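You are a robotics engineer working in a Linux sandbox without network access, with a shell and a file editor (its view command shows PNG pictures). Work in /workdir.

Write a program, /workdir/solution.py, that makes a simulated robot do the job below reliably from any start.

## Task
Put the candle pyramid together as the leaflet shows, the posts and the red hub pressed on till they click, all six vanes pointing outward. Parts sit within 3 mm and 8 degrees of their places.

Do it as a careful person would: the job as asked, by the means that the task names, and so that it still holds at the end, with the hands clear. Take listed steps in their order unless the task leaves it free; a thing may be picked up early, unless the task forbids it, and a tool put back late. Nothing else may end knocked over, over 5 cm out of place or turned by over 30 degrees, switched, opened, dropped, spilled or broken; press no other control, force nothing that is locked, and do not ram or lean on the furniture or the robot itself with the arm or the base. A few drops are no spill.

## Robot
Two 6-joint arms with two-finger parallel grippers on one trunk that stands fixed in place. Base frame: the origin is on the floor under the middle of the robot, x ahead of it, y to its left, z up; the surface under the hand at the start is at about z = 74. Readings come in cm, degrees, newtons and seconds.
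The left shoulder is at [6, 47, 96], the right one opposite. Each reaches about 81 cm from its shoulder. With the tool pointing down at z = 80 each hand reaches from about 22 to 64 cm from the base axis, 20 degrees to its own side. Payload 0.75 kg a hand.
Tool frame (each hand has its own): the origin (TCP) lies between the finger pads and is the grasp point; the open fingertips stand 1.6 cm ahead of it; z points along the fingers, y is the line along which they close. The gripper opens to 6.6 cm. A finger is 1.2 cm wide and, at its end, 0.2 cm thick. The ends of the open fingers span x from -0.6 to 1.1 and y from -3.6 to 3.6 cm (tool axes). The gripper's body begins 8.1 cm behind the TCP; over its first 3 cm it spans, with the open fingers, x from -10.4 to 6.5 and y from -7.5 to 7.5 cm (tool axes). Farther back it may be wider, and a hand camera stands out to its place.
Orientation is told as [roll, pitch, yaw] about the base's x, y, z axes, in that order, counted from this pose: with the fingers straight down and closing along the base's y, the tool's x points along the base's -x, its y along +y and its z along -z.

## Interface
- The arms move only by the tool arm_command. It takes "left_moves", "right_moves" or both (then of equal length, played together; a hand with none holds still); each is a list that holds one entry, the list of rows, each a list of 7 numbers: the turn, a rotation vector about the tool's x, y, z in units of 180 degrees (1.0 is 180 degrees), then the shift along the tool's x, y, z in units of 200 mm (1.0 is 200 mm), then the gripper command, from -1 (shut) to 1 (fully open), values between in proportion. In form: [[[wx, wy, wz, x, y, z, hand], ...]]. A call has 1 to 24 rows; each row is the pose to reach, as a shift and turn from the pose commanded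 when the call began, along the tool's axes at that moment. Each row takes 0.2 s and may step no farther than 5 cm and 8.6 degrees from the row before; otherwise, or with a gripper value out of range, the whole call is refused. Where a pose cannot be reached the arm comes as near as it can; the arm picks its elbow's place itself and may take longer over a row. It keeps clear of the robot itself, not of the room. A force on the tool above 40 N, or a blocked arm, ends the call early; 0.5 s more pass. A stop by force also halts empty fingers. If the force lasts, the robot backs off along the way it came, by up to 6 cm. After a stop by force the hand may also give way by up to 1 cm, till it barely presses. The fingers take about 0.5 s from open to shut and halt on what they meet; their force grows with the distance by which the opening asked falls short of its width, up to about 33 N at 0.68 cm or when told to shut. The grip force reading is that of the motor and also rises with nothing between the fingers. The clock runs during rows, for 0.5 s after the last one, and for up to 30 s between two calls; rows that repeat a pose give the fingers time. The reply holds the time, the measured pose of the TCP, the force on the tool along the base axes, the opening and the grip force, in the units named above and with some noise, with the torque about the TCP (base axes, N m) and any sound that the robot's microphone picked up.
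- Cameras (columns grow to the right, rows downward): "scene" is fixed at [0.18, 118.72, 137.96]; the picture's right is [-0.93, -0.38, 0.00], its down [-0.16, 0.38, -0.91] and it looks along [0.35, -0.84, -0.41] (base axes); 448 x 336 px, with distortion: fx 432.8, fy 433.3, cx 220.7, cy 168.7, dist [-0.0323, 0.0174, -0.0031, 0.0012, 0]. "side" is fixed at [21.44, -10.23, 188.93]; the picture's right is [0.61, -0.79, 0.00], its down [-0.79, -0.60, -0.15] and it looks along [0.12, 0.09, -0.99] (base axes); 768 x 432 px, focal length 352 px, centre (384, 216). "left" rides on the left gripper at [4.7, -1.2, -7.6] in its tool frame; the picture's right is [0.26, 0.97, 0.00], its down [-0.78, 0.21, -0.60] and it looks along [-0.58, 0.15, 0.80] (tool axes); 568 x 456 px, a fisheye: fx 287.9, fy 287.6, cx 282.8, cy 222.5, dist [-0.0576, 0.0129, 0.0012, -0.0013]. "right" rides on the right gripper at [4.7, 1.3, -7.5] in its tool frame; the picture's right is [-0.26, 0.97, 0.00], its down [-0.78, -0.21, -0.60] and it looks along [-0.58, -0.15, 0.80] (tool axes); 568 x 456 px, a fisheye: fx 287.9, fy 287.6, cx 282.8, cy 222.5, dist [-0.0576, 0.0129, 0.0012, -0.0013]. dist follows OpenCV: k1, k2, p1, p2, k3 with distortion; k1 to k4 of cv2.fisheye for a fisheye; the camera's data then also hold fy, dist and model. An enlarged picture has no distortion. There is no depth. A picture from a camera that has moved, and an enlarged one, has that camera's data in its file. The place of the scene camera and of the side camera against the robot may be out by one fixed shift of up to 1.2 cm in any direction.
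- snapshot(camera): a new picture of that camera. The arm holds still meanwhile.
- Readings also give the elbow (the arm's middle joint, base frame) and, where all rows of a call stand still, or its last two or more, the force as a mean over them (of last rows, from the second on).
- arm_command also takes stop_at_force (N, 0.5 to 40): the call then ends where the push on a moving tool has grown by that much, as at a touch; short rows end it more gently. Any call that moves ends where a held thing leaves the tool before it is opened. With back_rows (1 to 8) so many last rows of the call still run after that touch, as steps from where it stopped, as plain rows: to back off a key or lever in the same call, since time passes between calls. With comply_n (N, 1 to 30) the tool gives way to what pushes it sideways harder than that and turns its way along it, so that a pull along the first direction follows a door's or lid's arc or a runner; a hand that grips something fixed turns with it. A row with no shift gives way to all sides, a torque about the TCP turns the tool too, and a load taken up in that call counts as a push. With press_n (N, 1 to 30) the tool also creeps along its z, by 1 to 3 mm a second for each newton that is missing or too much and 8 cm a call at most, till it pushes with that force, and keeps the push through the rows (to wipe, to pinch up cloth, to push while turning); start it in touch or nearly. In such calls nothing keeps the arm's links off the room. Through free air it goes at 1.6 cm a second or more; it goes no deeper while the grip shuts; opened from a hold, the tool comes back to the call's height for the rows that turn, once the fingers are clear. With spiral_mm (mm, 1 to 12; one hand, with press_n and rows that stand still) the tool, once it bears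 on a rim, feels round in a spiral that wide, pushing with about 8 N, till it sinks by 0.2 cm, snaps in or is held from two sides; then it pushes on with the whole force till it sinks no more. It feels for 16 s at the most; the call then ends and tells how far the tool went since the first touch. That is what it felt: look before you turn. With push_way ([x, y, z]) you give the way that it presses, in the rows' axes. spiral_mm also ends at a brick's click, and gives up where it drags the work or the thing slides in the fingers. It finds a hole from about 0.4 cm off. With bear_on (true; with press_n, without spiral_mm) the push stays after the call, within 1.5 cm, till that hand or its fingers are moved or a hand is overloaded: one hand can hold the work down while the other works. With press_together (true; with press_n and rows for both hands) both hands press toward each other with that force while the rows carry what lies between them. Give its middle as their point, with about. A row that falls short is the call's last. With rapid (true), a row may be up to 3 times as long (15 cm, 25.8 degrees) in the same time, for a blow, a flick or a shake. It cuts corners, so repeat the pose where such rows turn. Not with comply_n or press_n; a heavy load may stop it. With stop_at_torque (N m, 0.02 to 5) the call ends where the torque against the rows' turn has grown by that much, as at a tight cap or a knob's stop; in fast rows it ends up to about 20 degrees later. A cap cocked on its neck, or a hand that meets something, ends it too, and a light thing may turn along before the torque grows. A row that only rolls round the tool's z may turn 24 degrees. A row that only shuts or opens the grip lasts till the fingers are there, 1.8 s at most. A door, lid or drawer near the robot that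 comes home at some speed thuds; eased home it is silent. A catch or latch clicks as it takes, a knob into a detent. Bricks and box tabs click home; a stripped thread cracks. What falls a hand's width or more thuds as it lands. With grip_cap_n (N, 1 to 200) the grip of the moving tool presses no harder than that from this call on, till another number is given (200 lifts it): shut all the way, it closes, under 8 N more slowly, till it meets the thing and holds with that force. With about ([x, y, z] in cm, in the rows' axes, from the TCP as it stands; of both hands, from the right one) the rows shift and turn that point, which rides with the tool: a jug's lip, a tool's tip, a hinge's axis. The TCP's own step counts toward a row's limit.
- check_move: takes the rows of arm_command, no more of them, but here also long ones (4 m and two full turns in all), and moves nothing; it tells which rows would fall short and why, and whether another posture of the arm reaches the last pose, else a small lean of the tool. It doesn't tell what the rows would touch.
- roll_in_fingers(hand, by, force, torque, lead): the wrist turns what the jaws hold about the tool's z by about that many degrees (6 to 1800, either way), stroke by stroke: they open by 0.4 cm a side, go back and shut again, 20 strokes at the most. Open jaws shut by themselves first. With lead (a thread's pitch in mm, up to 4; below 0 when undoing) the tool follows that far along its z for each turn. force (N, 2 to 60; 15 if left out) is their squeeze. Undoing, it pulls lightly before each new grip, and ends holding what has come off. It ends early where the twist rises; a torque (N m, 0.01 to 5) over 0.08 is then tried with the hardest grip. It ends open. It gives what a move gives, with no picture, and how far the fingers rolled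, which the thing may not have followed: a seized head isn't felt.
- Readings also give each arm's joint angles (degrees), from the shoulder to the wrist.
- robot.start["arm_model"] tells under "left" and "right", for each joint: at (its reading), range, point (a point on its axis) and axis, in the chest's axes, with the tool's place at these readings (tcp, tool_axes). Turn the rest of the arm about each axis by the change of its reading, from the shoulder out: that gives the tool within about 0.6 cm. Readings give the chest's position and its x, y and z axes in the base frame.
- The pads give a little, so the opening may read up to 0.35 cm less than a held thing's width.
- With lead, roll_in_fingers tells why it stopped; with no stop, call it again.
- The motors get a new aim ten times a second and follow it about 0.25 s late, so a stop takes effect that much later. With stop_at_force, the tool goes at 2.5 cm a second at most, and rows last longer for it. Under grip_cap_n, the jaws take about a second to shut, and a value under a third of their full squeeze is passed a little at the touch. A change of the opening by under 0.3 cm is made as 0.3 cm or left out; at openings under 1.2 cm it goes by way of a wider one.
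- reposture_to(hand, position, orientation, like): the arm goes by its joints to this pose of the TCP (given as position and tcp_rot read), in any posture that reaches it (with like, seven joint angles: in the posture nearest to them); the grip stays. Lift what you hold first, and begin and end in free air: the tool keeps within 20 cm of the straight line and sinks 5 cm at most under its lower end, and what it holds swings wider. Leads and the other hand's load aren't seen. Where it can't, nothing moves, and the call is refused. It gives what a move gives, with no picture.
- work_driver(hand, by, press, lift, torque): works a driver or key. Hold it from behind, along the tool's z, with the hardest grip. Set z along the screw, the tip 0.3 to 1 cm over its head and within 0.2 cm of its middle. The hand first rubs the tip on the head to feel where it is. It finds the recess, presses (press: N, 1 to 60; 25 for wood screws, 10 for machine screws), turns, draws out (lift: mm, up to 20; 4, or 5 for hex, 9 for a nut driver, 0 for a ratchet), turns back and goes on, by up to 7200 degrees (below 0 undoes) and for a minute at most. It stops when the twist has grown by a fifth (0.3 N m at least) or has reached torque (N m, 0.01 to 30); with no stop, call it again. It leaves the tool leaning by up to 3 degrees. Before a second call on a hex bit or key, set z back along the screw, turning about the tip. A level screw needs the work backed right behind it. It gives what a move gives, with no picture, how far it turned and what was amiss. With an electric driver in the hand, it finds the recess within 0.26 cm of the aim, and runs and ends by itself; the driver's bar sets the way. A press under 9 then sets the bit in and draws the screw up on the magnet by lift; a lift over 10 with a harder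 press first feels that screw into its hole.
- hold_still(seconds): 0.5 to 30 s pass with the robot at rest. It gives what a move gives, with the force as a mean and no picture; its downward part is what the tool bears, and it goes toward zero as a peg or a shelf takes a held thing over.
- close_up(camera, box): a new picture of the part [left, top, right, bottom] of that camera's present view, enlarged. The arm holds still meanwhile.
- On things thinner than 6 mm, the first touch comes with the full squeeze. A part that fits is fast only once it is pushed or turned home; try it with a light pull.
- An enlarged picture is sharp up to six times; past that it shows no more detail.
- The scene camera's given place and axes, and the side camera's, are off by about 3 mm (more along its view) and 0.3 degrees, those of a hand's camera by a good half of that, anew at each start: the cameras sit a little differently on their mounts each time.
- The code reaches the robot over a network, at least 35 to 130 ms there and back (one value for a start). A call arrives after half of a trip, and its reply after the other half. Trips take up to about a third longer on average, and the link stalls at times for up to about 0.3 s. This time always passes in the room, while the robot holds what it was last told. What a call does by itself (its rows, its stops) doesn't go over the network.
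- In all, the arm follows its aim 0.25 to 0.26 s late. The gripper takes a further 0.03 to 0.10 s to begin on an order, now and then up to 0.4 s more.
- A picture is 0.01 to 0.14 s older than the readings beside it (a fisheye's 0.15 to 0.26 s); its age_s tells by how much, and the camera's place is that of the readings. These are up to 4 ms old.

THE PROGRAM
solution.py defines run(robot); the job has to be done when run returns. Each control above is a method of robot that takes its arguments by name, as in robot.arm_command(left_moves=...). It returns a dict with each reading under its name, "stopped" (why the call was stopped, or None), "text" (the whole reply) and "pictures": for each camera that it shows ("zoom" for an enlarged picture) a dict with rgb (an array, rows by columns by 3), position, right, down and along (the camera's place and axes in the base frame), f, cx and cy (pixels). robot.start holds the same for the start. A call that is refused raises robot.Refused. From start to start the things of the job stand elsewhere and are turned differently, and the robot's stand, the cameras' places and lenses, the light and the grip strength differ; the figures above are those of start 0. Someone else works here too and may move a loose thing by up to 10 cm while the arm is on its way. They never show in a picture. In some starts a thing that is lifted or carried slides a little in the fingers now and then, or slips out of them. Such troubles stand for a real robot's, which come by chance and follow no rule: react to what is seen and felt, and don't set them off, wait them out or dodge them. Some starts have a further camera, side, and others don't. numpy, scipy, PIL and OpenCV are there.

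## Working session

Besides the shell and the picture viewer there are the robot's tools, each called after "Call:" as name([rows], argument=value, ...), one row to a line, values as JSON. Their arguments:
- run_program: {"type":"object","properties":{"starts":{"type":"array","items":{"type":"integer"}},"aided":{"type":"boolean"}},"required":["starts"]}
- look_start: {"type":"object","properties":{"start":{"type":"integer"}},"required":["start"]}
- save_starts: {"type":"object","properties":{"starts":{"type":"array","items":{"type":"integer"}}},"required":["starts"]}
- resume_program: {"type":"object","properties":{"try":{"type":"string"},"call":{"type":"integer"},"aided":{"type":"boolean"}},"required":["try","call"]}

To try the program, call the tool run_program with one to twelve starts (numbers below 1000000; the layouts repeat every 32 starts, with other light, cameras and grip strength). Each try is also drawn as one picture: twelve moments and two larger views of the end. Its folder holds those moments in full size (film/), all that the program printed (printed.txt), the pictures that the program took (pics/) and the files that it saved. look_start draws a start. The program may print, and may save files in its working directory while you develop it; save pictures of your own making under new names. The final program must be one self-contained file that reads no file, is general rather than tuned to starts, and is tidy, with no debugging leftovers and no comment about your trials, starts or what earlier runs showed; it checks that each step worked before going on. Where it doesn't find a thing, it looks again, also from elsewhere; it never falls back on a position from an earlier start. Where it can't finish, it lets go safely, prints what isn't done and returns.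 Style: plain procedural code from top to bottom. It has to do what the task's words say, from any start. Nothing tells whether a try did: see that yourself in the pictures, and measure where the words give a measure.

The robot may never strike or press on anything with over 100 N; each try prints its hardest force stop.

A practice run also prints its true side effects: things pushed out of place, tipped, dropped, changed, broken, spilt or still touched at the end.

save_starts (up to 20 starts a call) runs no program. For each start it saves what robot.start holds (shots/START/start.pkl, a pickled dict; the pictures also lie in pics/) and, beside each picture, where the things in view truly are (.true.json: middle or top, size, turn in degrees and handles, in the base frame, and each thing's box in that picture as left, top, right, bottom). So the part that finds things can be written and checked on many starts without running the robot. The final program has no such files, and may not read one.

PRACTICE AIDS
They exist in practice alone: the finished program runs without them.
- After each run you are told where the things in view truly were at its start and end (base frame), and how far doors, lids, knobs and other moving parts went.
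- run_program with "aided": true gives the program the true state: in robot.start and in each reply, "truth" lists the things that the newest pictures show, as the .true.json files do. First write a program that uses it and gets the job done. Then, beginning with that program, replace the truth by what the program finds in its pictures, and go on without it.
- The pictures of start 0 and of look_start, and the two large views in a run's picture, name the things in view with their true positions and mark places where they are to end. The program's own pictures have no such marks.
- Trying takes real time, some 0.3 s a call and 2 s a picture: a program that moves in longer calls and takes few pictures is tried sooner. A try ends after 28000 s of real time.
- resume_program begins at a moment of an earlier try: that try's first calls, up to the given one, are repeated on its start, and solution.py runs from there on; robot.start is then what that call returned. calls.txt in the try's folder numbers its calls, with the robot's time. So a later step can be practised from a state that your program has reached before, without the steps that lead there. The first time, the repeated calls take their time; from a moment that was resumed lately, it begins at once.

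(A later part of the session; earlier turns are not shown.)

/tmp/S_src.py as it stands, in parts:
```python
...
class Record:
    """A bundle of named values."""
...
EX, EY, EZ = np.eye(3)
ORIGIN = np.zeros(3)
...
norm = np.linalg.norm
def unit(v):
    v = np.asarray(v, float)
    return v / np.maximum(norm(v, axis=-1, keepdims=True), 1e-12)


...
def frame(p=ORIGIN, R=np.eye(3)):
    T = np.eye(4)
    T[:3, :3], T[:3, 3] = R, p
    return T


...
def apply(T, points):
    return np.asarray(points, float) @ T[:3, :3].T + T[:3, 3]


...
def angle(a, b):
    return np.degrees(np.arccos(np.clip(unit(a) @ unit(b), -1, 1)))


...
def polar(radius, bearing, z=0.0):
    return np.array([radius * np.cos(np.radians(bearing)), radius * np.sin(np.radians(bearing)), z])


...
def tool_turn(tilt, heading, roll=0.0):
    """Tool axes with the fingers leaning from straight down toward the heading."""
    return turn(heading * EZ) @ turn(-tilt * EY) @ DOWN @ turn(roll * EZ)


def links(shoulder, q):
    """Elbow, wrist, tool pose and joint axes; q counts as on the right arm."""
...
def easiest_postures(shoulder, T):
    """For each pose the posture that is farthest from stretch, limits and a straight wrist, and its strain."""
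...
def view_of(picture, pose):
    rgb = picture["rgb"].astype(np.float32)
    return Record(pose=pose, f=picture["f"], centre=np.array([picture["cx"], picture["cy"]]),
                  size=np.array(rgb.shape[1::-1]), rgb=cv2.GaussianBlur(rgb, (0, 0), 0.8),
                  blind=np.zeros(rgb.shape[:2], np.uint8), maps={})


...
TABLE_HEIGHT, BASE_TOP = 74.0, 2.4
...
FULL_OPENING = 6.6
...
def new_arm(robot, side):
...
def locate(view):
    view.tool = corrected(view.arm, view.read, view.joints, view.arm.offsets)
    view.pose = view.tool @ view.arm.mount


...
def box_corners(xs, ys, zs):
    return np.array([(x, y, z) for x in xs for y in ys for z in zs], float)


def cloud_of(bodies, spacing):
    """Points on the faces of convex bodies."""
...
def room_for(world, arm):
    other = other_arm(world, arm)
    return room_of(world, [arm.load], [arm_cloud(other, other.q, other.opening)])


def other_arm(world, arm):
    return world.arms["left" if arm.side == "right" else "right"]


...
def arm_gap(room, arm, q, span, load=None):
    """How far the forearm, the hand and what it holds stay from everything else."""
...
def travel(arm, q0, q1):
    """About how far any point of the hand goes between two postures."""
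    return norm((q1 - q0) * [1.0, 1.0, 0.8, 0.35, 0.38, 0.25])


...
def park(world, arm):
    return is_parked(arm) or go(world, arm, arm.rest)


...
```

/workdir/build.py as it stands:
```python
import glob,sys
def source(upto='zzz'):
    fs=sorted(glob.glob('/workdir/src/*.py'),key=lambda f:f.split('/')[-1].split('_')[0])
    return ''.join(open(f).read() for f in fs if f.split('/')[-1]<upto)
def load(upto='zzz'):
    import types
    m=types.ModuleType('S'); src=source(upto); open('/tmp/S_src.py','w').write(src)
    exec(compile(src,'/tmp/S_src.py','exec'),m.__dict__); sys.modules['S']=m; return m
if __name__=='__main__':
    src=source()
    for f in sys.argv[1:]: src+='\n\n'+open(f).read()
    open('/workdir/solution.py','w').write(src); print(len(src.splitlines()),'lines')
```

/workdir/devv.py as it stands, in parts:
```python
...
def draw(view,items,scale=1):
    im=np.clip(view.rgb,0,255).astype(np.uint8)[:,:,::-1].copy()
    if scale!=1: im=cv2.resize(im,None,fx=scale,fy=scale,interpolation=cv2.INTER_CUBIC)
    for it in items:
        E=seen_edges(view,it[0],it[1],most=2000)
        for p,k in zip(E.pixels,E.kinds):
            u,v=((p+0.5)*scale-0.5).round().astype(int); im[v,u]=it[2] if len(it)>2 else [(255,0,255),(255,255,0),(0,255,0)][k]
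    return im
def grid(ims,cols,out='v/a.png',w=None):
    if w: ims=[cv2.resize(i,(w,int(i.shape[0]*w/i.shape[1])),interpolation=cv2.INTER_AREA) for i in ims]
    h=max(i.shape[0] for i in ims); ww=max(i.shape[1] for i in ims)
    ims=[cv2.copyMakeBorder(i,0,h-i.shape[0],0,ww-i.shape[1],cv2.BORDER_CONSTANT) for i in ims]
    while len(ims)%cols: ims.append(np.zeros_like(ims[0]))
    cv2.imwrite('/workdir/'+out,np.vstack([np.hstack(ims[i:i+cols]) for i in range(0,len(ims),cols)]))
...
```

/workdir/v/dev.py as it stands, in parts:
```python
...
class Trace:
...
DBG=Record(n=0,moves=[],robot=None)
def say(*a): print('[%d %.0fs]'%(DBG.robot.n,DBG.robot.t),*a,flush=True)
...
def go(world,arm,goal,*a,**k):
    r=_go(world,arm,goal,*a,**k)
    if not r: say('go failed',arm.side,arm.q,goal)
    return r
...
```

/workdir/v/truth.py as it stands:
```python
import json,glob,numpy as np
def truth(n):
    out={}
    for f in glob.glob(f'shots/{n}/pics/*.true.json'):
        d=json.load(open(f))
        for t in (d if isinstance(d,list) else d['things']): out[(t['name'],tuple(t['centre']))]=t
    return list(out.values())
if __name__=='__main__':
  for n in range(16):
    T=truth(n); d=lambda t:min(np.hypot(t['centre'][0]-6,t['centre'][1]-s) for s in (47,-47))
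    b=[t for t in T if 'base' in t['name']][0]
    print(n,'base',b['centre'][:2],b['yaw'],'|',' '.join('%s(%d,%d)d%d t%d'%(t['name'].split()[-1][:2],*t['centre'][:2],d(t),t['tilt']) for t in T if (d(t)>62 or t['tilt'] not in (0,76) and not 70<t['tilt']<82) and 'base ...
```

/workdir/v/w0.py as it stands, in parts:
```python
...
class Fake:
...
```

View /workdir/v/scenes.png

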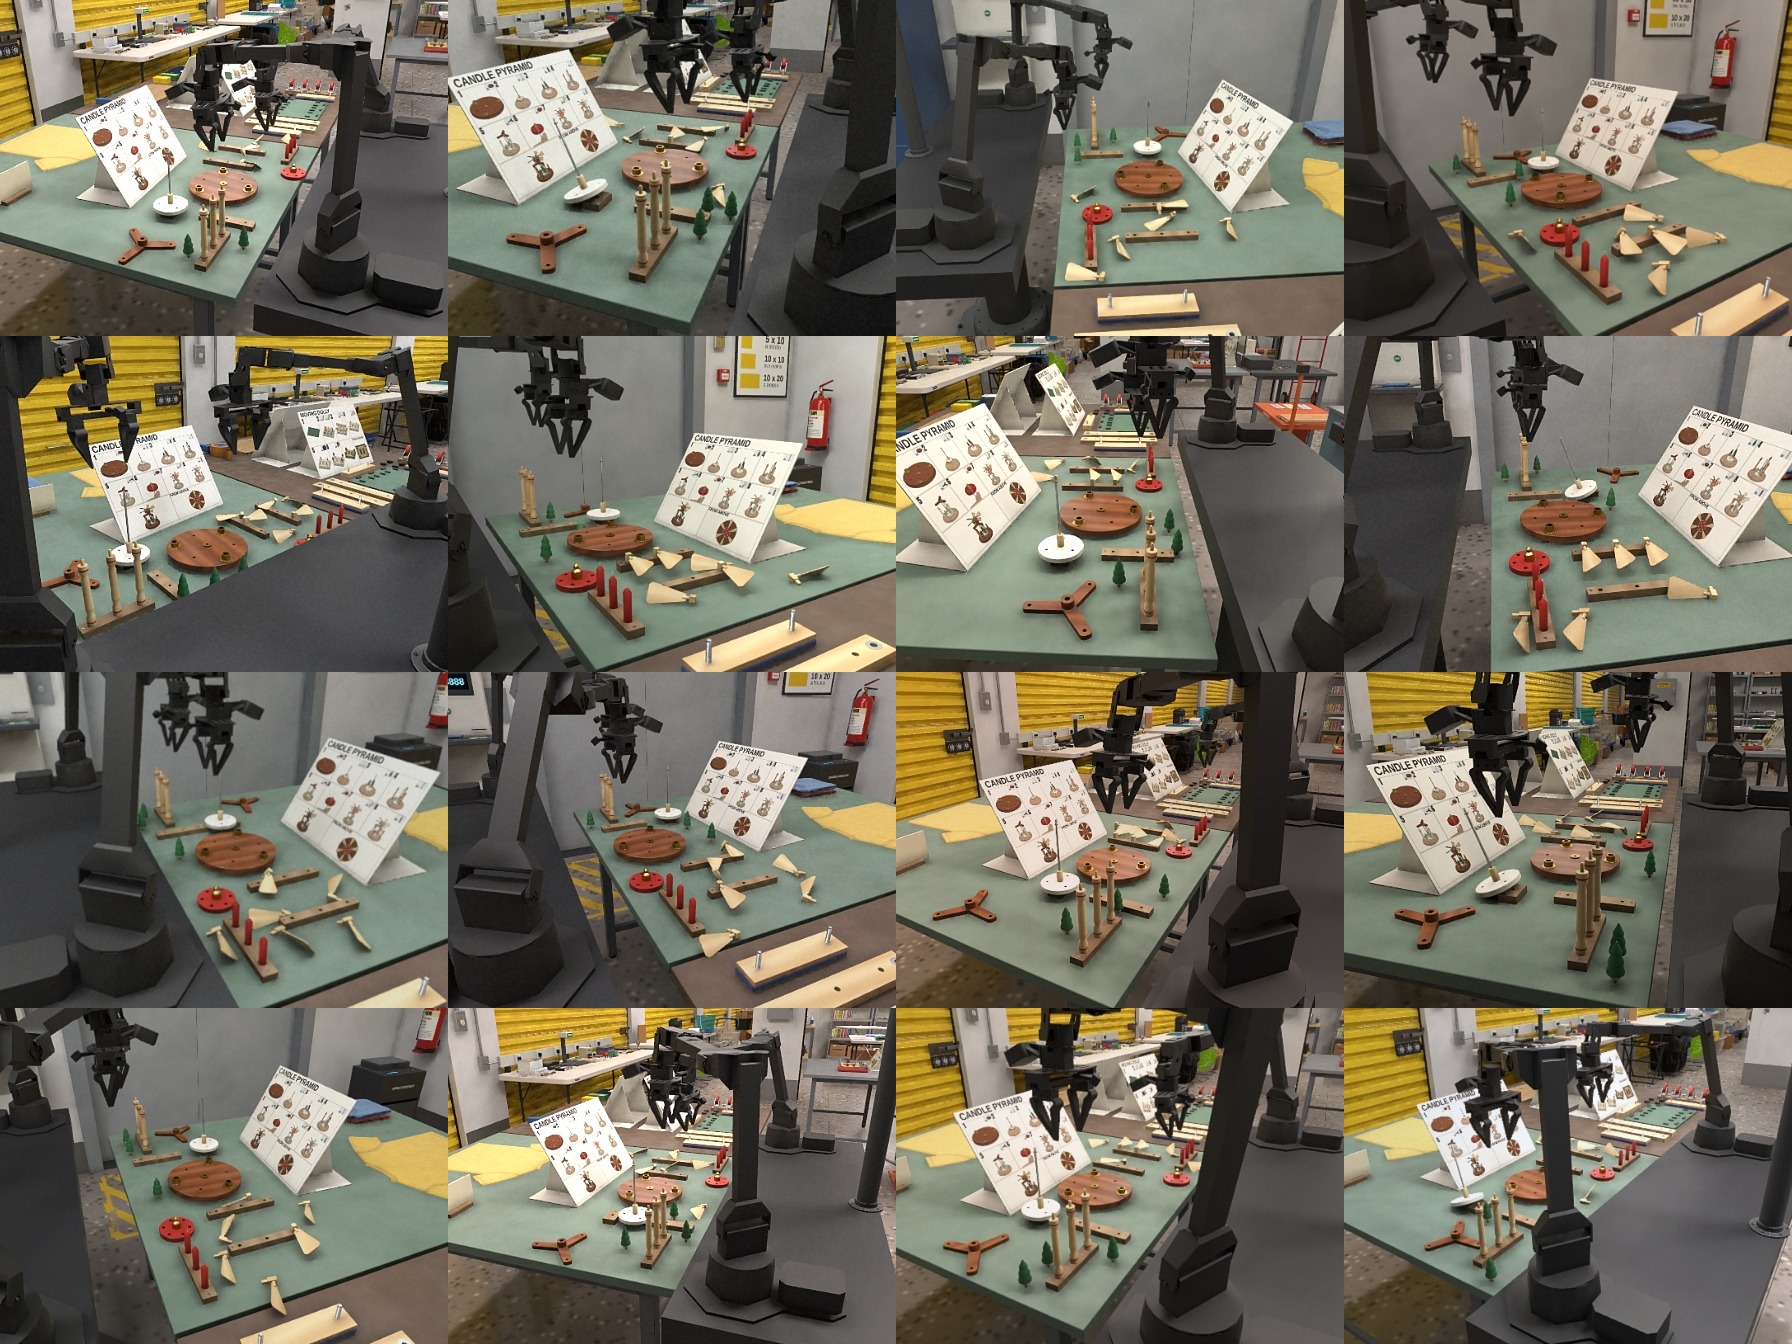

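```bash
cd /workdir; python3 - <<'E'
import pickle,numpy as np,json
np.set_printoptions(precision=2,suppress=True,linewidth=170)
c=pickle.load(open('v/cal.pkl','rb'))
for v in c: print(v[0].reshape(4,6))
for n in range(16):
    s=pickle.load(open(f'shots/{n}/start.pkl','rb')); print(n,s['left_position'],s['left_tcp_rot'],s['right_position'],s['right_tcp_rot'],list(s['pictures'])[3:],s['arm_model']['left']['point'][1],s['chest position'])
print(open('runs/006_start0/pics/005_zoom.json').read())
E
python3 -c "
from PIL import Image; import glob
print({Image.open(f).size for f in glob.glob('/workdir/runs/028_start0/pics/*zoom.png')})"; sed -n '/^def run/,$p' runs/006_start0/solution.py; cat runs/006_start0/printed.txt | tail -5
```

```text
[[ 1.41  0.05  0.04 -2.4   0.92  0.26]
 [-0.   -0.11  0.01  0.14 -0.07 -0.31]
 [-0.86 -0.29  0.41  2.79 -0.95 -1.78]
 [ 0.08 -0.25  0.01 -0.03 -0.11 -0.1 ]]
[[ 1.85  0.1  -0.01 -3.21  3.2   2.86]
 [-0.04 -0.16 -0.01  0.01  0.12 -0.2 ]
 [ 0.29  0.01 -0.01  0.06  0.45  1.64]
 [-0.08 -0.05  0.02  0.07 -0.11  0.07]]
[[-0.05  0.21 -0.18  0.9   0.02 -0.29]
 [-0.05 -0.15  0.02 -0.17 -0.09  0.03]
 [ 0.5  -0.2   0.28 -0.37 -2.01  5.09]
 [ 0.02 -0.08  0.02 -0.01 -0.03  0.03]]
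0 [37.75, 30.57, 101.71] [0.5, 1.0, -0.2] [34.88, -3.97, 95.53] [-1.1, 0.8, 0.3] ['side'] [6.0, 47.0, 0.0] [0.01, 0.03, 96.0]
1 [34.91, 23.04, 100.74] [0.7, 0.9, -0.2] [28.26, -5.39, 95.6] [-1.2, 0.6, 0.4] ['side'] [6.0, 47.0, 0.0] [-0.0, -0.0, 95.99]
2 [39.29, 30.43, 99.23] [0.5, 1.0, -0.1] [27.64, -8.07, 95.78] [-1.1, 0.6, 0.3] ['side'] [6.0, 47.0, 0.0] [-0.01, -0.0, 95.99]
3 [28.19, 6.49, 105.33] [1.1, 0.6, -0.3] [35.0, -22.84, 101.74] [-0.7, 0.9, 0.2] ['side'] [6.0, 47.0, 0.0] [-0.02, 0.02, 95.98]
4 [35.64, 21.92, 106.91] [0.8, 1.0, -0.1] [33.57, -10.9, 104.44] [-1.0, 0.8, 0.2] ['side'] [6.0, 47.0, 0.0] [-0.01, 0.01, 96.01]
5 [38.54, 28.49, 104.81] [0.7, 1.1, -0.2] [33.39, -11.41, 100.87] [-0.9, 0.6, 0.3] ['side'] [6.0, 47.0, 0.0] [0.01, -0.0, 95.99]
6 [30.68, 17.81, 105.86] [1.0, 0.8, -0.1] [33.19, -11.8, 97.74] [-1.0, 0.8, 0.3] ['side'] [6.0, 47.0, 0.0] [0.0, 0.01, 96.01]
7 [34.17, 24.09, 100.38] [0.6, 0.9, -0.1] [34.28, -7.94, 99.68] [-1.0, 0.8, 0.3] ['side'] [6.0, 47.0, 0.0] [-0.01, 0.0, 96.01]
8 [32.2, 14.59, 100.99] [0.9, 0.7, -0.1] [33.03, -12.27, 101.77] [-1.0, 0.8, 0.2] ['side'] [6.0, 47.0, 0.0] [-0.01, 0.01, 96.0]
9 [42.39, 30.19, 101.01] [0.5, 1.0, -0.2] [34.82, -4.34, 99.29] [-1.0, 0.9, 0.5] ['side'] [6.0, 47.0, 0.0] [-0.01, 0.01, 95.99]
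10 [35.41, 22.23, 101.59] [0.7, 0.9, -0.2] [43.08, -74.83, 95.04] [0.5, 0.8, -0.3] ['side'] [6.0, 47.0, 0.0] [0.0, 0.02, 95.99]
11 [43.81, 29.62, 98.29] [0.5, 1.1, -0.2] [27.66, -8.12, 104.3] [-1.0, 0.7, 0.3] ['side'] [6.0, 47.0, 0.0] [0.0, -0.0, 96.0]
12 [34.23, 24.05, 101.74] [0.8, 0.9, -0.1] [27.93, -7.13, 107.02] [-1.0, 0.5, 0.3] ['side'] [6.0, 47.0, 0.0] [-0.0, 0.0, 95.99]
13 [30.17, 18.62, 108.33] [0.9, 0.8, -0.2] [33.31, -11.37, 99.17] [-1.0, 0.8, 0.2] ['side'] [6.0, 47.0, 0.0] [-0.01, -0.01, 96.0]
14 [34.24, 32.92, 106.22] [0.5, 1.1, 0.0] [28.29, -5.41, 95.65] [-1.1, 0.6, 0.3] ['side'] [6.0, 47.0, 0.0] [0.02, -0.01, 96.01]
15 [38.86, 25.61, 102.22] [0.7, 1.0, -0.1] [33.37, -11.39, 103.55] [-0.9, 0.7, 0.3] ['side'] [6.0, 47.0, 0.0] [-0.01, -0.01, 96.01]
{"position": [24.23, 18.45, 103.22], "right": [0.6061, 0.794, 0.0459], "down": [0.2975, -0.2799, 0.9128], "along": [0.7376, -0.5396, -0.4059], "f": 357.8, "cx": 280.7, "cy": 421.9, "age_s": 0.202}
{(568, 568)}
def run(robot):
    A={'left':Arm(robot,'left'),'right':Arm(robot,'right')}
    log=[]; rng=np.random.default_rng(1)
    B=[t for t in robot.start['truth'] if t['name']=='pyramid base'][0] if isinstance(robot.start['truth'],list) else None
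    c=np.array(B['centre']); print(B)
    A['right'].go(mk([30,-50,108],[0,0,0])); A['left'].go(mk([30,55,108],[0,0,0]))
    for h,sg in (('left',1),('right',-1)):
        a=A[h]; sh=np.array([6,47*sg,96.]); n=0
        head0=G.bearing_of(c-sh)
        while n<22:
            T=tool(c+rng.normal(0,1.5,3)*[1,1,0],rng.uniform(-10,45),head0+rng.uniform(-40,40),(rng.uniform(-5,2),0,rng.uniform(15,30)),rng.uniform(-70,70))
            q=G.postures(sh,T)
            if not q or q[0][4]<22 or abs(q[0][3])>80 or q[0][2]<30 or T[2,3]<(99 if h=='left' else 92) or T[0,3]>56 or abs(q[0][5])>120: continue
            n+=1
            r=a.go(T,extra=3)
            box=[90,0,490,300]
            z=robot.close_up(camera=h,box=[134,10,434,310])['pictures']['zoom']
            log.append(('base',h,z,r,T))
        a.go(mk([30,52*sg,108],[0,0,0]))
    pickle.dump((B,log),open('/workdir/v/log2_%d.pkl'%(c[0]*10),'wb'))
{'name': 'pyramid base', 'centre': [46.3, 4.2, 75.9], 'size': [22.0, 22.0, 3.9], 'yaw': -7.0, 'tilt': 0, 'foot_top_z': [74.0, 77.9]}
```

```bash
cd /workdir; df -h /workdir | tail -1; du -sh runs v; cat > src/n_survey.py <<'E'


# ------------------------------------------------------------ looking over the table

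TABLE_SPOTS = np.array([(x, y, 76) for x in range(26, 76, 6) for y in range(-48, 49, 6)], float)
PICTURE_MIDDLE = unit([-0.37, 0, 0.93])


def lookouts(world, arm, points, count, distances, ways):
    """Postures from which the camera sees the points from new sides; ways lists from where they were seen."""
    chance, room = world.chance, room_for(world, arm)
    turns = np.array([tool_turn(*chance.uniform((-15, -180, -45), (50, 180, 45))) for _ in range(3000)])
    sights = turns @ PICTURE_MIDDLE
    eyes = chance.choice(points, len(turns)) - sights * chance.uniform(*distances, (len(turns), 1))
    poses = np.array([frame(eye - R @ arm.mount[:3, 3], R) for eye, R in zip(eyes, turns)])
    q, strain = easiest_postures(arm.shoulder, poses)
    easy = (strain < 1.5) & (poses[:, 2, 3] > world.table + 3)
    q, eyes, sights = q[easy], eyes[easy], sights[easy]
    toward = unit(points - eyes[:, None])
    worth = ((toward * sights[:, None]).sum(2) > 0.92) * np.minimum(distances[1] / norm(points - eyes[:, None], axis=2), 1) ** 2
    chosen, usable = [], np.ones(len(q), bool)
    while len(chosen) < count and usable.any():
        novelty = np.min([norm(toward - way, axis=2) for way in ways] + [np.full(worth.shape, 0.7)], 0)
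        k = np.argmax(usable * (0.01 + (worth * novelty ** 2).sum(1)))
        usable[k] = False
        if arm_gap(room, arm, q[k], FULL_OPENING, arm.load) > 2.4:
            chosen.append(q[k])
            ways.append(toward[k] * (worth[k] > 0)[:, None])
    return chosen


def tour(world, arm, points, count, distances, ways, box=None):
    """Takes pictures of the points from many sides."""
    park(world, other_arm(world, arm))
    stops, views = lookouts(world, arm, points, count, distances, ways), []
    while stops:
        q = stops.pop(np.argmin([travel(arm, arm.q, stop) for stop in stops]))
        if go(world, arm, q, None if arm.load else FULL_OPENING):
            views.append(look(arm, box))
    return views


def new_world(robot):
    """Till the table has been seen, all the room up to the height of the tallest part counts as taken."""
    unseen = cloud_of([box_corners((64, 66), (-120, 60), (92, 108))], 1.5)
    return Record(robot=robot, arms={side: new_arm(robot, side) for side in ("left", "right")}, parts=[], fixtures=unseen,
                  table=TABLE_HEIGHT + 21, chance=np.random.default_rng(0), sightings=[], tuning=np.zeros(24))
E
cat > v/run14.py <<'E'
def run(robot):
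    B=[t for t in robot.start['truth'] if 'base' in t['name']][0]
    robot=DBG.robot=Trace(robot); W=new_world(robot); out=[]
    global look
    _look=look
    def look(arm,*a):
        v=_look(arm,*a); o=other_arm(W,arm); out.append(dict(n=robot.n,side=arm.side,joints=v.joints,read=v.read,opening=v.opening,f=v.f,centre=v.centre,other=o.q,base=a[0] is not None)); return v
    ways=[]; base=frame([*B['centre'][:2],76.4]); rim=apply(base,[polar(11,a) for a in range(0,360,30)])
    for s,sg in (('left',1),('right',-1)):
        a=W.arms[s]; t=_tm.time()
        tour(W,a,TABLE_SPOTS,11,(30,44),ways); say('tour',s,_tm.time()-t)
        tour(W,a,apply(base,[ORIGIN]),5,(28,38),[],rim); say('base',s)
    _pk.dump(out,open('views.pkl','wb'))
E
python3 build.py v/dev.py v/run14.py; cat > /tmp/a.py <<'E'
from w0 import *
W=new_world(Fake(0)); ways=[]
for a in W.arms.values():
    t=time.time(); qs=lookouts(W,a,TABLE_SPOTS,11,(30,44),ways); print(time.time()-t)
    for q in qs:
        T=links(a.shoulder,q)[2]; s=T[:3,:3]@PICTURE_MIDDLE; e=(T@a.mount)[:3,3]; print(q.round(),e.round(),(e+s*(76-e[2])/s[2])[:2].round(),round(angle(s,-EZ)))
print((norm(np.array(ways),axis=2)>0).sum(0).reshape(9,-1))
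for a in W.arms.values():
    for q in lookouts(W,a,np.array([[48,0,76.]]),5,(28,38),[]): print(q.round())
E
./py /tmp/a.py
```

```text
/dev/vda        252G  2.3G   79G   3% /
530M	runs
261M	v
2004 lines
0.3068528175354004
[  1.  -2. 101. -23.  73. 111.] [ 43.  48. 108.] [44. 18.] 43
[-102.   11.   93.   25.   89. -109.] [ -1.   7. 104.] [32. 12.] 50
[ 52. -47. 136. -20.  91.  67.] [ 12.  54. 108.] [38. 42.] 41
[ -32.    7.   75.  -15.   95. -109.] [ 38.  18. 118.] [38. 24.] 7
[-91.  -5. 109.  24.  63. -64.] [  6.  13. 106.] [32. -6.] 48
[-22.  21.  61.   2.  90. -38.] [ 46.  27. 114.] [68. 30.] 30
[-43.  10.  91. -15.  55.  77.] [ 39.  18. 106.] [ 38. -12.] 45
[  9.  19.  71. -11.  82.  74.] [ 50.  55. 109.] [62. 36.] 35
[-82. -53. 145.  22.  71. -84.] [  8.  33. 105.] [38. 24.] 47
[ 39.  19.  80. -20. 101. 154.] [ 41.  74. 104.] [32. 42.] 50
[ -65.   11.   89.   15.   91. -119.] [ 24.   9. 106.] [38. 30.] 41
0.4415457248687744
[  -1.   -2.  101.   23.   74. -107.] [ 42. -48. 108.] [ 44. -18.] 43
[100. -73. 148. -27. 101.  38.] [  8. -47. 105.] [ 32. -30.] 45
[ 30.  31.  43.   7. 102. 160.] [ 53. -18. 115.] [ 44. -24.] 16
[ 41.  40.  41.  13.  79. -55.] [ 47. -12. 107.] [50. 18.] 44
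[ 56. -17. 105.  -4.  89.  61.] [ 18. -23. 115.] [ 38. -24.] 27
[-41.  11.  89.  20.  96. -98.] [ 34. -72. 107.] [ 44. -42.] 46
[   2.   26.   53.    0.  101. -152.] [ 58. -49. 114.] [ 44. -42.] 22
[52. 26. 51.  3. 99. 95.] [ 33.  -4. 114.] [ 44. -12.] 19
[ 18. -27. 125.  -5.  66.   2.] [ 25. -41. 108.] [ 50. -36.] 38
[26. 35. 43. -3. 94. -3.] [ 49. -26. 111.] [ 68. -18.] 30
[70. 12. 78. -2. 82. 35.] [ 17.  -8. 112.] [32.  6.] 30
[[ 2  3  4  5  5  5  6  5  6  5  5  6  6  5  5  3  2]
 [ 3  4  6  8  7  8  8  7  7  6  7  7  9  8  6  4  3]
 [ 3  7  7  9  9  9  9  9  8  8  8  9  9  8  6  5  4]
 [ 4  7  9 10 10  9  9 10  7  7  8 10  9  8  7  5  4]
 [ 4  5  8 10  9 10  9  8  9  7  7  8  9  8  7  4  3]
 [ 3  4  8  8 10 11  8  6  8  5  6  8  8  8  7  5  4]
 [ 1  3  3  6  6  8  6  7  5  4  5  7  6  6  7  5  4]
 [ 1  1  3  4  4  5  4  3  3  2  4  5  6  6  4  4  3]
 [ 0  1  2  3  3  2  1  1  2  2  4  4  4  5  3  2  1]]
[-40.  18.  79.  -5.  69.  27.]
[-28.  38.  47. -15.  88.  75.]
[-43.  40.  36.  -1. 101.  25.]
[-35.  33.  52.  -8.  89.  47.]
[-35.  39.  45.  -8.  88.  69.]
[50. 34. 47. -3. 96.  4.]
[ 29.  34.  55.  16.  86. -63.]
[ 65.  34.  54. -13.  85.  80.]
[ 42.  10.  91.   1.  61. -30.]
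[ 41.  44.  36.   3.  98. -32.]
```

```bash
cd /workdir; python3 - <<'E'
import re
s=open('src/n_survey.py').read()
s=s.replace("easy = (strain < 1.5) & (poses[:, 2, 3] > world.table + 3)","easy = (strain < 1.5) & (poses[:, 2, 3] > world.table + 3) & (eyes[:, 0] > 20)")
s=s.replace("        k = np.argmax(usable * (0.01 + (worth * novelty ** 2).sum(1)))","        seen = sum(way.any(1) for way in ways)\n        k = np.argmax(usable * (0.01 + (worth * novelty / (1 + seen) ** 1.5).sum(1)))")
s=s.replace("[np.full(worth.shape, 0.7)]","[np.full(worth.shape, 0.6)]").replace("range(3000)","range(5000)")
open('src/n_survey.py','w').write(s)
E
python3 build.py v/dev.py v/run14.py; ./py /tmp/a.py | sed -n '1,33p'
```

```text
2005 lines
0.47308969497680664
[-29.  35.  53. -22.  75.  54.] [ 51.  20. 105.] [ 56. -12.] 49
[ 24. -21. 124. -22.  81.  83.] [ 26.  55. 106.] [38. 30.] 43
[ 24.  40.  41. -18. 109.  85.] [ 51.  68. 107.] [56. 42.] 40
[-66.   1. 100.   4.  57.  12.] [ 22.  15. 107.] [ 32. -12.] 43
[-19.   1.  84.  -4. 109. -26.] [ 33.  34. 118.] [38. 36.] 8
[-44.  25.  65.  14.  84. -52.] [ 39.  13. 108.] [62. 18.] 36
[-37.  28.  59.  -6.  94.  69.] [ 44.  21. 108.] [38.  6.] 27
[-5. 12. 79. -1. 81. 22.] [ 45.  44. 110.] [62. 36.] 29
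[-40.  -6. 110.   1.  53.  14.] [ 31.  26. 106.] [50.  6.] 44
[ -75.   18.   70.   15.   99. -153.] [ 20.   1. 111.] [32. 24.] 36
[-34.  42.  38. -23.  92.  86.] [ 51.  16. 106.] [ 38. -12.] 46
0.8552565574645996
[  0.  12.  86.   5.  72. -42.] [ 46. -48. 107.] [ 62. -36.] 33
[ 36. -23. 125.   2.  56. -21.] [ 25. -33. 106.] [ 44. -12.] 43
[ -15.   19.   72.    6.  101. -117.] [ 47. -62. 109.] [ 38. -42.] 34
[ 42.  15.  73. -11.  88.  87.] [ 38. -15. 111.] [ 56. -30.] 33
[ 40.  35.  50.  19.  86. -63.] [ 45. -14. 106.] [38. 12.] 42
[-21. -30. 129.  13.  85. -64.] [ 20. -53. 108.] [ 32. -36.] 33
[ 18.  29.  48.   9.  99. -52.] [ 50. -34. 113.] [ 56. -12.] 31
[ 60.  29.  65. -11.  62.  23.] [ 31.  -2. 104.] [56. 18.] 49
[ 17.  31.  45.   6. 101. 142.] [ 58. -28. 113.] [ 50. -36.] 16
[58.  4. 79. -1. 96. 82.] [ 22. -12. 117.] [ 38. -18.] 22
[48. 32. 47. -6. 88. 62.] [ 38.  -6. 111.] [62. -6.] 34
[[ 3  4  4  5  5  5  4  4  3  2  4  3  4  4  4  3  2]
 [ 3  5  5  5  6  6  5  5  5  3  4  4  4  4  4  4  3]
 [ 5  5  6  7  7  7  6  6  7  5  5  5  4  4  4  4  2]
 [ 4  7  8  8 10  7  8  9  8  7  7  7  6  6  5  5  3]
 [ 5  6  8  9  9  9  8  8  8  7  9  8  7  7  6  4  3]
 [ 4  4  5  6  9  7  6  5  6  8  7  6  5  5  5  4  2]
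 [ 3  4  4  4  5  7  5  5  5  7  7  7  5  4  3  3  3]
 [ 3  3  3  3  6  6  5  5  5  6  7  5  4  4  4  3  3]
 [ 2  3  3  3  5  4  4  3  4  5  4  4  4  4  4  3  2]]
```

Call:
run_program(starts=[0,1,2,3,4,5,6,7], aided=true)

```text
start 0: the program ran to its end; ended at 118 s after 69 calls; force stops 0; side effects: none; picture: runs/029_start0/film.png
truly, at the start (base frame, cm): pyramid base middle [46.3, 4.2, 75.9], turned -7.0 degrees; turntable middle [55.0, 23.2, 84.2], turned -90.0 degrees; fir tree middle [29.5, 32.2, 77.4], turned 118.0 degrees; candle middle [33.5, -26.3, 77.7], turned -90.0 degrees; fir tree middle [40.9, 40.5, 77.4], turned -98.0 degrees; candle middle [33.5, -31.8, 77.7], turned -90.0 degrees; fir tree middle [40.3, 27.7, 77.4], turned 133.0 degrees; candle middle [33.5, -37.3, 77.7], turned -90.0 degrees; three-armed crown middle [55.0, 39.9, 75.3], turned -38.0 degrees; vane middle [49.1, -29.4, 75.4], turned -108.0 degrees; vane middle [44.6, -16.3, 75.1], turned 153.0 degrees; vane middle [49.0, -40.6, 75.1], turned -92.0 degrees; vane middle [37.3, -45.5, 75.1], turned -57.0 degrees; vane middle [65.6, -26.7, 75.1], turned -35.0 degrees; vane middle [69.6, -38.9, 75.1], turned -92.0 degrees; post middle [36.0, 41.7, 82.4], turned -90.0 degrees
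truly, at the end (base frame, cm): pyramid base middle [46.3, 4.2, 75.9], turned -7.0 degrees; turntable middle [55.0, 23.2, 84.2], turned -90.0 degrees; fir tree middle [29.5, 32.2, 77.4], turned 118.0 degrees; candle middle [33.5, -26.3, 77.7], turned -90.0 degrees; fir tree middle [40.9, 40.5, 77.4], turned -98.0 degrees; candle middle [33.5, -31.8, 77.7], turned -90.0 degrees; fir tree middle [40.3, 27.7, 77.4], turned 133.0 degrees; candle middle [33.5, -37.3, 77.7], turned -90.0 degrees; three-armed crown middle [55.0, 39.9, 75.3], turned -38.0 degrees; vane middle [49.1, -29.4, 75.4], turned -108.0 degrees; vane middle [44.6, -16.3, 75.1], turned 153.0 degrees; vane middle [49.0, -40.6, 75.1], turned -92.0 degrees; vane middle [37.3, -45.5, 75.1], turned -57.0 degrees; vane middle [65.6, -26.7, 75.1], turned -35.0 degrees; vane middle [69.6, -38.9, 75.1], turned -92.0 degrees; post middle [36.0, 41.7, 82.4], turned -90.0 degrees
[25 42s] tour left 65.0597186088562
[35 60s] base left
[59 104s] tour right 59.081637382507324
[69 118s] base right

start 1: the program ran to its end; ended at 112 s after 68 calls; force stops 0; side effects: none; picture: runs/029_start1/film.png
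truly, at the start (base frame, cm): pyramid base middle [47.0, -2.3, 75.9], turned 0.0 degrees; turntable middle [60.9, 17.5, 83.3], turned -35.0 degrees; fir tree middle [30.1, 23.6, 77.4], turned -164.0 degrees; candle middle [33.5, -31.3, 77.7], turned -90.0 degrees; fir tree middle [31.2, 14.4, 77.4], turned -115.0 degrees; candle middle [33.5, -36.8, 77.7], turned -90.0 degrees; fir tree middle [26.2, 14.7, 77.4], turned 63.0 degrees; candle middle [33.5, -42.3, 77.7], turned -90.0 degrees; three-armed crown middle [54.7, 37.3, 75.3], turned 126.0 degrees; vane middle [31.3, 6.0, 75.1], turned 99.0 degrees; vane middle [52.0, -23.2, 76.3], turned -90.0 degrees; vane middle [64.6, -22.5, 75.1], turned -105.0 degrees; vane middle [43.0, -35.7, 75.5], turned 36.0 degrees; vane middle [77.4, -31.5, 75.1], turned -6.0 degrees; vane middle [44.0, -19.9, 75.5], turned 80.0 degrees; post middle [36.0, 36.7, 82.4], turned -90.0 degrees
truly, at the end (base frame, cm): pyramid base middle [47.0, -2.3, 75.9], turned 0.0 degrees; turntable middle [60.9, 17.5, 83.3], turned -35.0 degrees; fir tree middle [30.1, 23.6, 77.4], turned -164.0 degrees; candle middle [33.5, -31.3, 77.7], turned -90.0 degrees; fir tree middle [31.2, 14.4, 77.4], turned -115.0 degrees; candle middle [33.5, -36.8, 77.7], turned -90.0 degrees; fir tree middle [26.2, 14.7, 77.4], turned 63.0 degrees; candle middle [33.5, -42.3, 77.7], turned -90.0 degrees; three-armed crown middle [54.7, 37.3, 75.3], turned 126.0 degrees; vane middle [31.3, 6.0, 75.1], turned 99.0 degrees; vane middle [52.0, -23.2, 76.3], turned -90.0 degrees; vane middle [64.6, -22.5, 75.1], turned -105.0 degrees; vane middle [43.0, -35.7, 75.5], turned 36.0 degrees; vane middle [77.4, -31.5, 75.1], turned -6.0 degrees; vane middle [44.0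, -19.9, 75.5], turned 80.0 degrees; post middle [36.0, 36.7, 82.4], turned -90.0 degrees
[25 39s] tour left 60.414835691452026
[35 52s] base left
[58 93s] tour right 58.40574765205383
[68 112s] base right

start 2: the program ran to its end; ended at 104 s after 69 calls; force stops 0; side effects: none; picture: runs/029_start2/film.png
truly, at the start (base frame, cm): pyramid base middle [52.5, -8.3, 75.9], turned -4.0 degrees; turntable middle [55.0, 13.2, 84.2], turned -90.0 degrees; fir tree middle [29.8, 6.4, 77.4], turned -22.0 degrees; candle middle [33.5, -36.3, 77.7], turned -90.0 degrees; fir tree middle [43.2, 24.1, 77.4], turned 67.0 degrees; candle middle [33.5, -41.8, 77.7], turned -90.0 degrees; fir tree middle [29.5, 19.5, 77.4], turned 30.0 degrees; candle middle [33.5, -47.3, 77.7], turned -90.0 degrees; three-armed crown middle [66.3, 29.5, 75.3], turned -12.0 degrees; vane middle [53.1, -31.8, 75.1], turned -151.0 degrees; vane middle [57.1, -25.7, 75.5], turned 8.0 degrees; vane middle [40.4, -42.7, 75.1], turned -80.0 degrees; vane middle [32.2, -15.7, 75.1], turned 36.0 degrees; vane middle [32.3, -51.9, 75.1], turned 166.0 degrees; vane middle [70.3, -36.5, 75.1], turned -100.0 degrees; post middle [36.0, 31.7, 82.4], turned -90.0 degrees
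truly, at the end (base frame, cm): pyramid base middle [52.5, -8.3, 75.9], turned -4.0 degrees; turntable middle [55.0, 13.2, 84.2], turned -90.0 degrees; fir tree middle [29.8, 6.4, 77.4], turned -22.0 degrees; candle middle [33.5, -36.3, 77.7], turned -90.0 degrees; fir tree middle [43.2, 24.1, 77.4], turned 67.0 degrees; candle middle [33.5, -41.8, 77.7], turned -90.0 degrees; fir tree middle [29.5, 19.5, 77.4], turned 30.0 degrees; candle middle [33.5, -47.3, 77.7], turned -90.0 degrees; three-armed crown middle [66.3, 29.5, 75.3], turned -12.0 degrees; vane middle [53.1, -31.8, 75.1], turned -151.0 degrees; vane middle [57.1, -25.7, 75.5], turned 8.0 degrees; vane middle [40.4, -42.7, 75.1], turned -80.0 degrees; vane middle [32.2, -15.7, 75.1], turned 36.0 degrees; vane middle [32.3, -51.9, 75.1], turned 166.0 degrees; vane middle [70.3, -36.5, 75.1], turned -100.0 degrees; post middle [36.0, 31.7, 82.4], turned -90.0 degrees
[25 38s] tour left 60.6670081615448
[35 49s] base left
[59 90s] tour right 55.20566487312317
[69 104s] base right

start 3: the program ran to its end; ended at 89 s after 58 calls; force stops 0; side effects: none; picture: runs/029_start3/film.png
truly, at the start (base frame, cm): pyramid base middle [55.0, -11.3, 75.9], turned 177.0 degrees; turntable middle [60.0, 8.2, 84.2], turned -90.0 degrees; fir tree middle [35.5, 19.6, 77.4], turned -6.0 degrees; candle middle [38.5, -41.3, 77.7], turned -90.0 degrees; fir tree middle [39.7, -11.8, 77.4], turned 145.0 degrees; candle middle [38.5, -46.8, 77.7], turned -90.0 degrees; fir tree middle [49.5, 4.0, 77.4], turned -54.0 degrees; candle middle [38.5, -52.3, 77.7], turned -90.0 degrees; three-armed crown middle [57.0, 25.8, 75.3], turned 151.0 degrees; vane middle [33.8, -30.6, 75.3],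 turned -97.0 degrees; vane middle [48.9, -54.3, 75.1], turned -146.0 degrees; vane middle [63.4, -34.8, 75.1], turned 133.0 degrees; vane middle [50.5, -43.3, 75.5], turned -115.0 degrees; vane middle [57.0, -47.7, 76.3], turned -90.0 degrees; vane middle [66.6, -49.6, 75.3], turned 159.0 degrees; post middle [41.0, 26.7, 82.4], turned -90.0 degrees
truly, at the end (base frame, cm): pyramid base middle [55.0, -11.3, 75.9], turned 177.0 degrees; turntable middle [60.0, 8.2, 84.2], turned -90.0 degrees; fir tree middle [35.5, 19.6, 77.4], turned -6.0 degrees; candle middle [38.5, -41.3, 77.7], turned -90.0 degrees; fir tree middle [39.7, -11.8, 77.4], turned 145.0 degrees; candle middle [38.5, -46.8, 77.7], turned -90.0 degrees; fir tree middle [49.5, 4.0, 77.4], turned -54.0 degrees; candle middle [38.5, -52.3, 77.7], turned -90.0 degrees; three-armed crown middle [57.0, 25.8, 75.3], turned 151.0 degrees; vane middle [33.8, -30.6, 75.3], turned -97.0 degrees; vane middle [48.9, -54.3, 75.1], turned -146.0 degrees; vane middle [63.4, -34.8, 75.1], turned 133.0 degrees; vane middle [50.5, -43.3, 75.5], turned -115.0 degrees; vane middle [57.0, -47.7, 76.3], turned -90.0 degrees; vane middle [66.6, -49.6, 75.3], turned 159.0 degrees; post middle [41.0, 26.7, 82.4], turned -90.0 degrees
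[25 38s] tour left 63.59130263328552
[25 38s] base left
[48 75s] tour right 55.973215103149414
[58 89s] base right

start 4: the program ran to its end; ended at 109 s after 69 calls; force stops 0; side effects: none; picture: runs/029_start4/film.png
truly, at the start (base frame, cm): pyramid base middle [41.8, -5.5, 75.9], turned -6.0 degrees; turntable middle [50.0, 13.2, 84.2], turned -90.0 degrees; fir tree middle [25.9, -4.0, 77.4], turned -149.0 degrees; candle middle [28.5, -36.3, 77.7], turned -90.0 degrees; fir tree middle [27.5, 12.3, 78.0], turned -5.0 degrees; candle middle [28.5, -41.8, 77.7], turned -90.0 degrees; fir tree middle [25.9, 4.7, 77.4], turned 76.0 degrees; candle middle [28.5, -47.3, 77.7], turned -90.0 degrees; three-armed crown middle [52.6, 30.1, 75.3], turned 87.0 degrees; vane middle [35.1, -28.8, 75.1], turned 90.0 degrees; vane middle [47.0, -28.2, 76.3], turned -90.0 degrees; vane middle [54.0, -24.2, 75.4], turned 66.0 degrees; vane middle [40.0, -42.7, 76.3], turned -90.0 degrees; vane middle [50.6, -50.8, 75.1], turned 171.0 degrees; vane middle [53.3, -41.0, 75.5], turned 103.0 degrees; post middle [31.0, 31.7, 82.4], turned -90.0 degrees
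truly, at the end (base frame, cm): pyramid base middle [41.8, -5.5, 75.9], turned -6.0 degrees; turntable middle [50.0, 13.2, 84.2], turned -90.0 degrees; fir tree middle [25.9, -4.0, 77.4], turned -149.0 degrees; candle middle [28.5, -36.3, 77.7], turned -90.0 degrees; fir tree middle [27.5, 12.3, 78.0], turned -5.0 degrees; candle middle [28.5, -41.8, 77.7], turned -90.0 degrees; fir tree middle [25.9, 4.7, 77.4], turned 76.0 degrees; candle middle [28.5, -47.3, 77.7], turned -90.0 degrees; three-armed crown middle [52.6, 30.1, 75.3], turned 87.0 degrees; vane middle [35.1, -28.8, 75.1], turned 90.0 degrees; vane middle [47.0, -28.2, 76.3], turned -90.0 degrees; vane middle [54.0, -24.2, 75.4], turned 66.0 degrees; vane middle [40.0, -42.7, 76.3], turned -90.0 degrees; vane middle [50.6, -50.8, 75.1], turned 171.0 degrees; vane middle [53.3, -41.0, 75.5], turned 103.0 degrees; post middle [31.0, 31.7, 82.4], turned -90.0 degrees
[25 37s] tour left 61.3151433467865
[35 50s] base left
[58 92s] tour right 59.991503953933716
[69 108s] base right

start 5: the program ran to its end; ended at 118 s after 68 calls; force stops 0; side effects: none; picture: runs/029_start5/film.png
truly, at the start (base frame, cm): pyramid base middle [48.5, 3.4, 75.9], turned 4.0 degrees; turntable middle [55.0, 23.3, 84.2], turned -90.0 degrees; fir tree middle [45.1, 16.4, 75.2], turned -172.0 degrees; candle middle [33.5, -26.3, 77.7], turned -90.0 degrees; fir tree middle [30.7, -1.0, 77.4], turned 140.0 degrees; candle middle [33.5, -31.8, 77.7], turned -90.0 degrees; fir tree middle [41.2, 31.2, 77.4], turned 167.0 degrees; candle middle [33.5, -37.3, 77.7], turned -90.0 degrees; three-armed crown middle [55.2, 39.1, 75.3], turned 76.0 degrees; vane middle [45.0, -18.2, 76.3], turned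 -90.0 degrees; vane middle [52.0, -18.2, 76.3], turned -90.0 degrees; vane middle [60.9, -23.1, 75.1], turned 145.0 degrees; vane middle [45.1, -32.0, 75.1], turned 139.0 degrees; vane middle [74.3, -38.9, 75.1], turned -11.0 degrees; vane middle [59.0, -32.7, 76.3], turned -90.0 degrees; post middle [36.0, 41.7, 82.4], turned -90.0 degrees
truly, at the end (base frame, cm): pyramid base middle [48.5, 3.4, 75.9], turned 4.0 degrees; turntable middle [55.0, 23.3, 84.2], turned -90.0 degrees; fir tree middle [45.1, 16.4, 75.2], turned -172.0 degrees; candle middle [33.5, -26.3, 77.7], turned -90.0 degrees; fir tree middle [30.7, -1.0, 77.4], turned 140.0 degrees; candle middle [33.5, -31.8, 77.7], turned -90.0 degrees; fir tree middle [41.2, 31.2, 77.4], turned 167.0 degrees; candle middle [33.5, -37.3, 77.7], turned -90.0 degrees; three-armed crown middle [55.2, 39.1, 75.3], turned 76.0 degrees; vane middle [45.0, -18.2, 76.3], turned -90.0 degrees; vane middle [52.0, -18.2, 76.3], turned -90.0 degrees; vane middle [60.9, -23.1, 75.1], turned 145.0 degrees; vane middle [45.1, -32.0, 75.1], turned 139.0 degrees; vane middle [74.3, -38.9, 75.1], turned -11.0 degrees; vane middle [59.0, -32.7, 76.3], turned -90.0 degrees; post middle [36.0, 41.7, 82.4], turned -90.0 degrees
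[25 41s] tour left 64.22266411781311
[35 58s] base left
[58 102s] tour right 58.12952184677124
[68 118s] base right

start 6: the program ran to its end; ended at 111 s after 70 calls; force stops 0; side effects: none; picture: runs/029_start6/film.png
truly, at the start (base frame, cm): pyramid base middle [42.8, -6.1, 75.9], turned -3.0 degrees; turntable middle [50.0, 13.2, 84.2], turned -90.0 degrees; fir tree middle [24.1, 10.4, 77.4], turned 75.0 degrees; candle middle [28.5, -36.3, 77.7], turned -90.0 degrees; fir tree middle [36.7, 22.6, 77.4], turned -61.0 degrees; candle middle [28.5, -41.8, 77.7], turned -90.0 degrees; fir tree middle [25.2, 0.6, 77.4], turned -150.0 degrees; candle middle [28.5, -47.3, 77.7], turned -90.0 degrees; three-armed crown middle [47.6, 29.7, 75.3], turned 2.0 degrees; vane middle [40.0, -28.2, 76.3], turned -90.0 degrees; vane middle [47.0, -28.2, 76.3], turned -90.0 degrees; vane middle [34.2, -42.3, 75.1], turned -107.0 degrees; vane middle [63.9, -31.3, 75.1], turned 13.0 degrees; vane middle [63.1, -44.6, 75.1], turned 57.0 degrees; vane middle [49.9, -47.8, 75.3], turned 125.0 degrees; post middle [31.0, 31.7, 82.4], turned -90.0 degrees
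truly, at the end (base frame, cm): pyramid base middle [42.8, -6.1, 75.9], turned -3.0 degrees; turntable middle [50.0, 13.2, 84.2], turned -90.0 degrees; fir tree middle [24.1, 10.4, 77.4], turned 75.0 degrees; candle middle [28.5, -36.3, 77.7], turned -90.0 degrees; fir tree middle [36.7, 22.6, 77.4], turned -61.0 degrees; candle middle [28.5, -41.8, 77.7], turned -90.0 degrees; fir tree middle [25.2, 0.6, 77.4], turned -150.0 degrees; candle middle [28.5, -47.3, 77.7], turned -90.0 degrees; three-armed crown middle [47.6, 29.7, 75.3], turned 2.0 degrees; vane middle [40.0, -28.2, 76.3], turned -90.0 degrees; vane middle [47.0, -28.2, 76.3], turned -90.0 degrees; vane middle [34.2, -42.3, 75.1], turned -107.0 degrees; vane middle [63.9, -31.3, 75.1], turned 13.0 degrees; vane middle [63.1, -44.6, 75.1], turned 57.0 degrees; vane middle [49.9, -47.8, 75.3], turned 125.0 degrees; post middle [31.0, 31.7, 82.4], turned -90.0 degrees
[25 36s] tour left 58.49779438972473
[35 50s] base left
[58 89s] tour right 52.99363112449646
[70 111s] base right

start 7: the program ran to its end; ended at 113 s after 70 calls; force stops 0; side effects: none; picture: runs/029_start7/film.png
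truly, at the start (base frame, cm): pyramid base middle [43.4, -2.1, 75.9], turned 179.0 degrees; turntable middle [49.0, 15.8, 83.3], turned 90.0 degrees; fir tree middle [57.9, 5.0, 77.4], turned -166.0 degrees; candle middle [33.5, -31.3, 77.7], turned -90.0 degrees; fir tree middle [41.0, 40.0, 77.4], turned -117.0 degrees; candle middle [33.5, -36.8, 77.7], turned -90.0 degrees; fir tree middle [29.7, 32.6, 77.4], turned 28.0 degrees; candle middle [33.5, -42.3, 77.7], turned -90.0 degrees; three-armed crown middle [67.0, 34.9, 75.3], turned 126.0 degrees; vane middle [45.0, -23.2, 76.3], turned -90.0 degrees; vane middle [52.0, -23.2, 76.3], turned -90.0 degrees; vane middle [59.0, -23.2, 76.3], turned -90.0 degrees; vane middle [38.8, -41.9, 75.1], turned -117.0 degrees; vane middle [29.8, -41.3, 75.3], turned -99.0 degrees; vane middle [62.0, -35.8, 75.3], turned 165.0 degrees; post middle [36.0, 36.7, 82.4], turned -90.0 degrees
truly, at the end (base frame, cm): pyramid base middle [43.4, -2.1, 75.9], turned 179.0 degrees; turntable middle [49.0, 15.8, 83.3], turned 90.0 degrees; fir tree middle [57.9, 5.0, 77.4], turned -166.0 degrees; candle middle [33.5, -31.3, 77.7], turned -90.0 degrees; fir tree middle [41.0, 40.0, 77.4], turned -117.0 degrees; candle middle [33.5, -36.8, 77.7], turned -90.0 degrees; fir tree middle [29.7, 32.6, 77.4], turned 28.0 degrees; candle middle [33.5, -42.3, 77.7], turned -90.0 degrees; three-armed crown middle [67.0, 34.9, 75.3], turned 126.0 degrees; vane middle [45.0, -23.2, 76.3], turned -90.0 degrees; vane middle [52.0, -23.2, 76.3], turned -90.0 degrees; vane middle [59.0, -23.2, 76.3], turned -90.0 degrees; vane middle [38.8, -41.9, 75.1], turned -117.0 degrees; vane middle [29.8, -41.3, 75.3], turned -99.0 degrees; vane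 middle [62.0, -35.8, 75.3], turned 165.0 degrees; post middle [36.0, 36.7, 82.4], turned -90.0 degrees
[25 39s] tour left 60.46207809448242
[35 55s] base left
[59 93s] tour right 54.90730094909668
[70 113s] base right
```

```bash
cd /workdir; cat > v/sv.py <<'E'
from devv import *
from truth import truth
import glob,os
from PIL import Image
class Fake:
    def __init__(s,n): s.start=pickle.load(open(f'/workdir/shots/{n}/start.pkl','rb'))
def survey_data(n):
    d=sorted(glob.glob(f'/workdir/runs/*_start{n}/views.pkl'))[-1]; W=new_world(Fake(n)); views=[]
    for r in pickle.load(open(d,'rb')):
        rgb=np.array(Image.open(os.path.dirname(d)+'/pics/%03d_zoom.png'%r['n']).convert('RGB'))
        v=view_of(dict(rgb=rgb,f=r['f'],cx=r['centre'][0],cy=r['centre'][1]),np.eye(4)); v.arm,v.joints,v.opening,v.read=W.arms[r['side']],r['joints'],r['opening'],r['read']; v.close=r['base']; locate(v); views.append(v)
    return W,views
E
ls runs/029_start0/pics | head -12 | tr '\n' ' '; cat > /tmp/a.py <<'E'
from sv import *
W,V=survey_data(1); grid([draw(v,[]) for v in V],8,'v/a.png',240)
E
./py /tmp/a.py
```

```text
000_left.json 000_left.png 000_right.json 000_right.png 000_scene.json 000_scene.png 000_side.json 000_side.png 006_zoom.json 006_zoom.png 009_zoom.json 009_zoom.png Traceback (most recent call last):
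  File "/tmp/a.py", line 2, in <module>
    W,V=survey_data(1); grid([draw(v,[]) for v in V],8,'v/a.png',240)
        ~~~~~~~~~~~^^^
  File "/workdir/v/sv.py", line 10, in survey_data
    rgb=np.array(Image.open(os.path.dirname(d)+'/pics/%03d_zoom.png'%r['n']).convert('RGB'))
                 ~~~~~~~~~~^^^^^^^^^^^^^^^^^^^^^^^^^^^^^^^^^^^^^^^^^^^^^^^^^
    fp = builtins.open(filename, "rb")
FileNotFoundError: [Errno 2] No such file or directory: '/workdir/runs/029_start1/pics/005_zoom.png'
```

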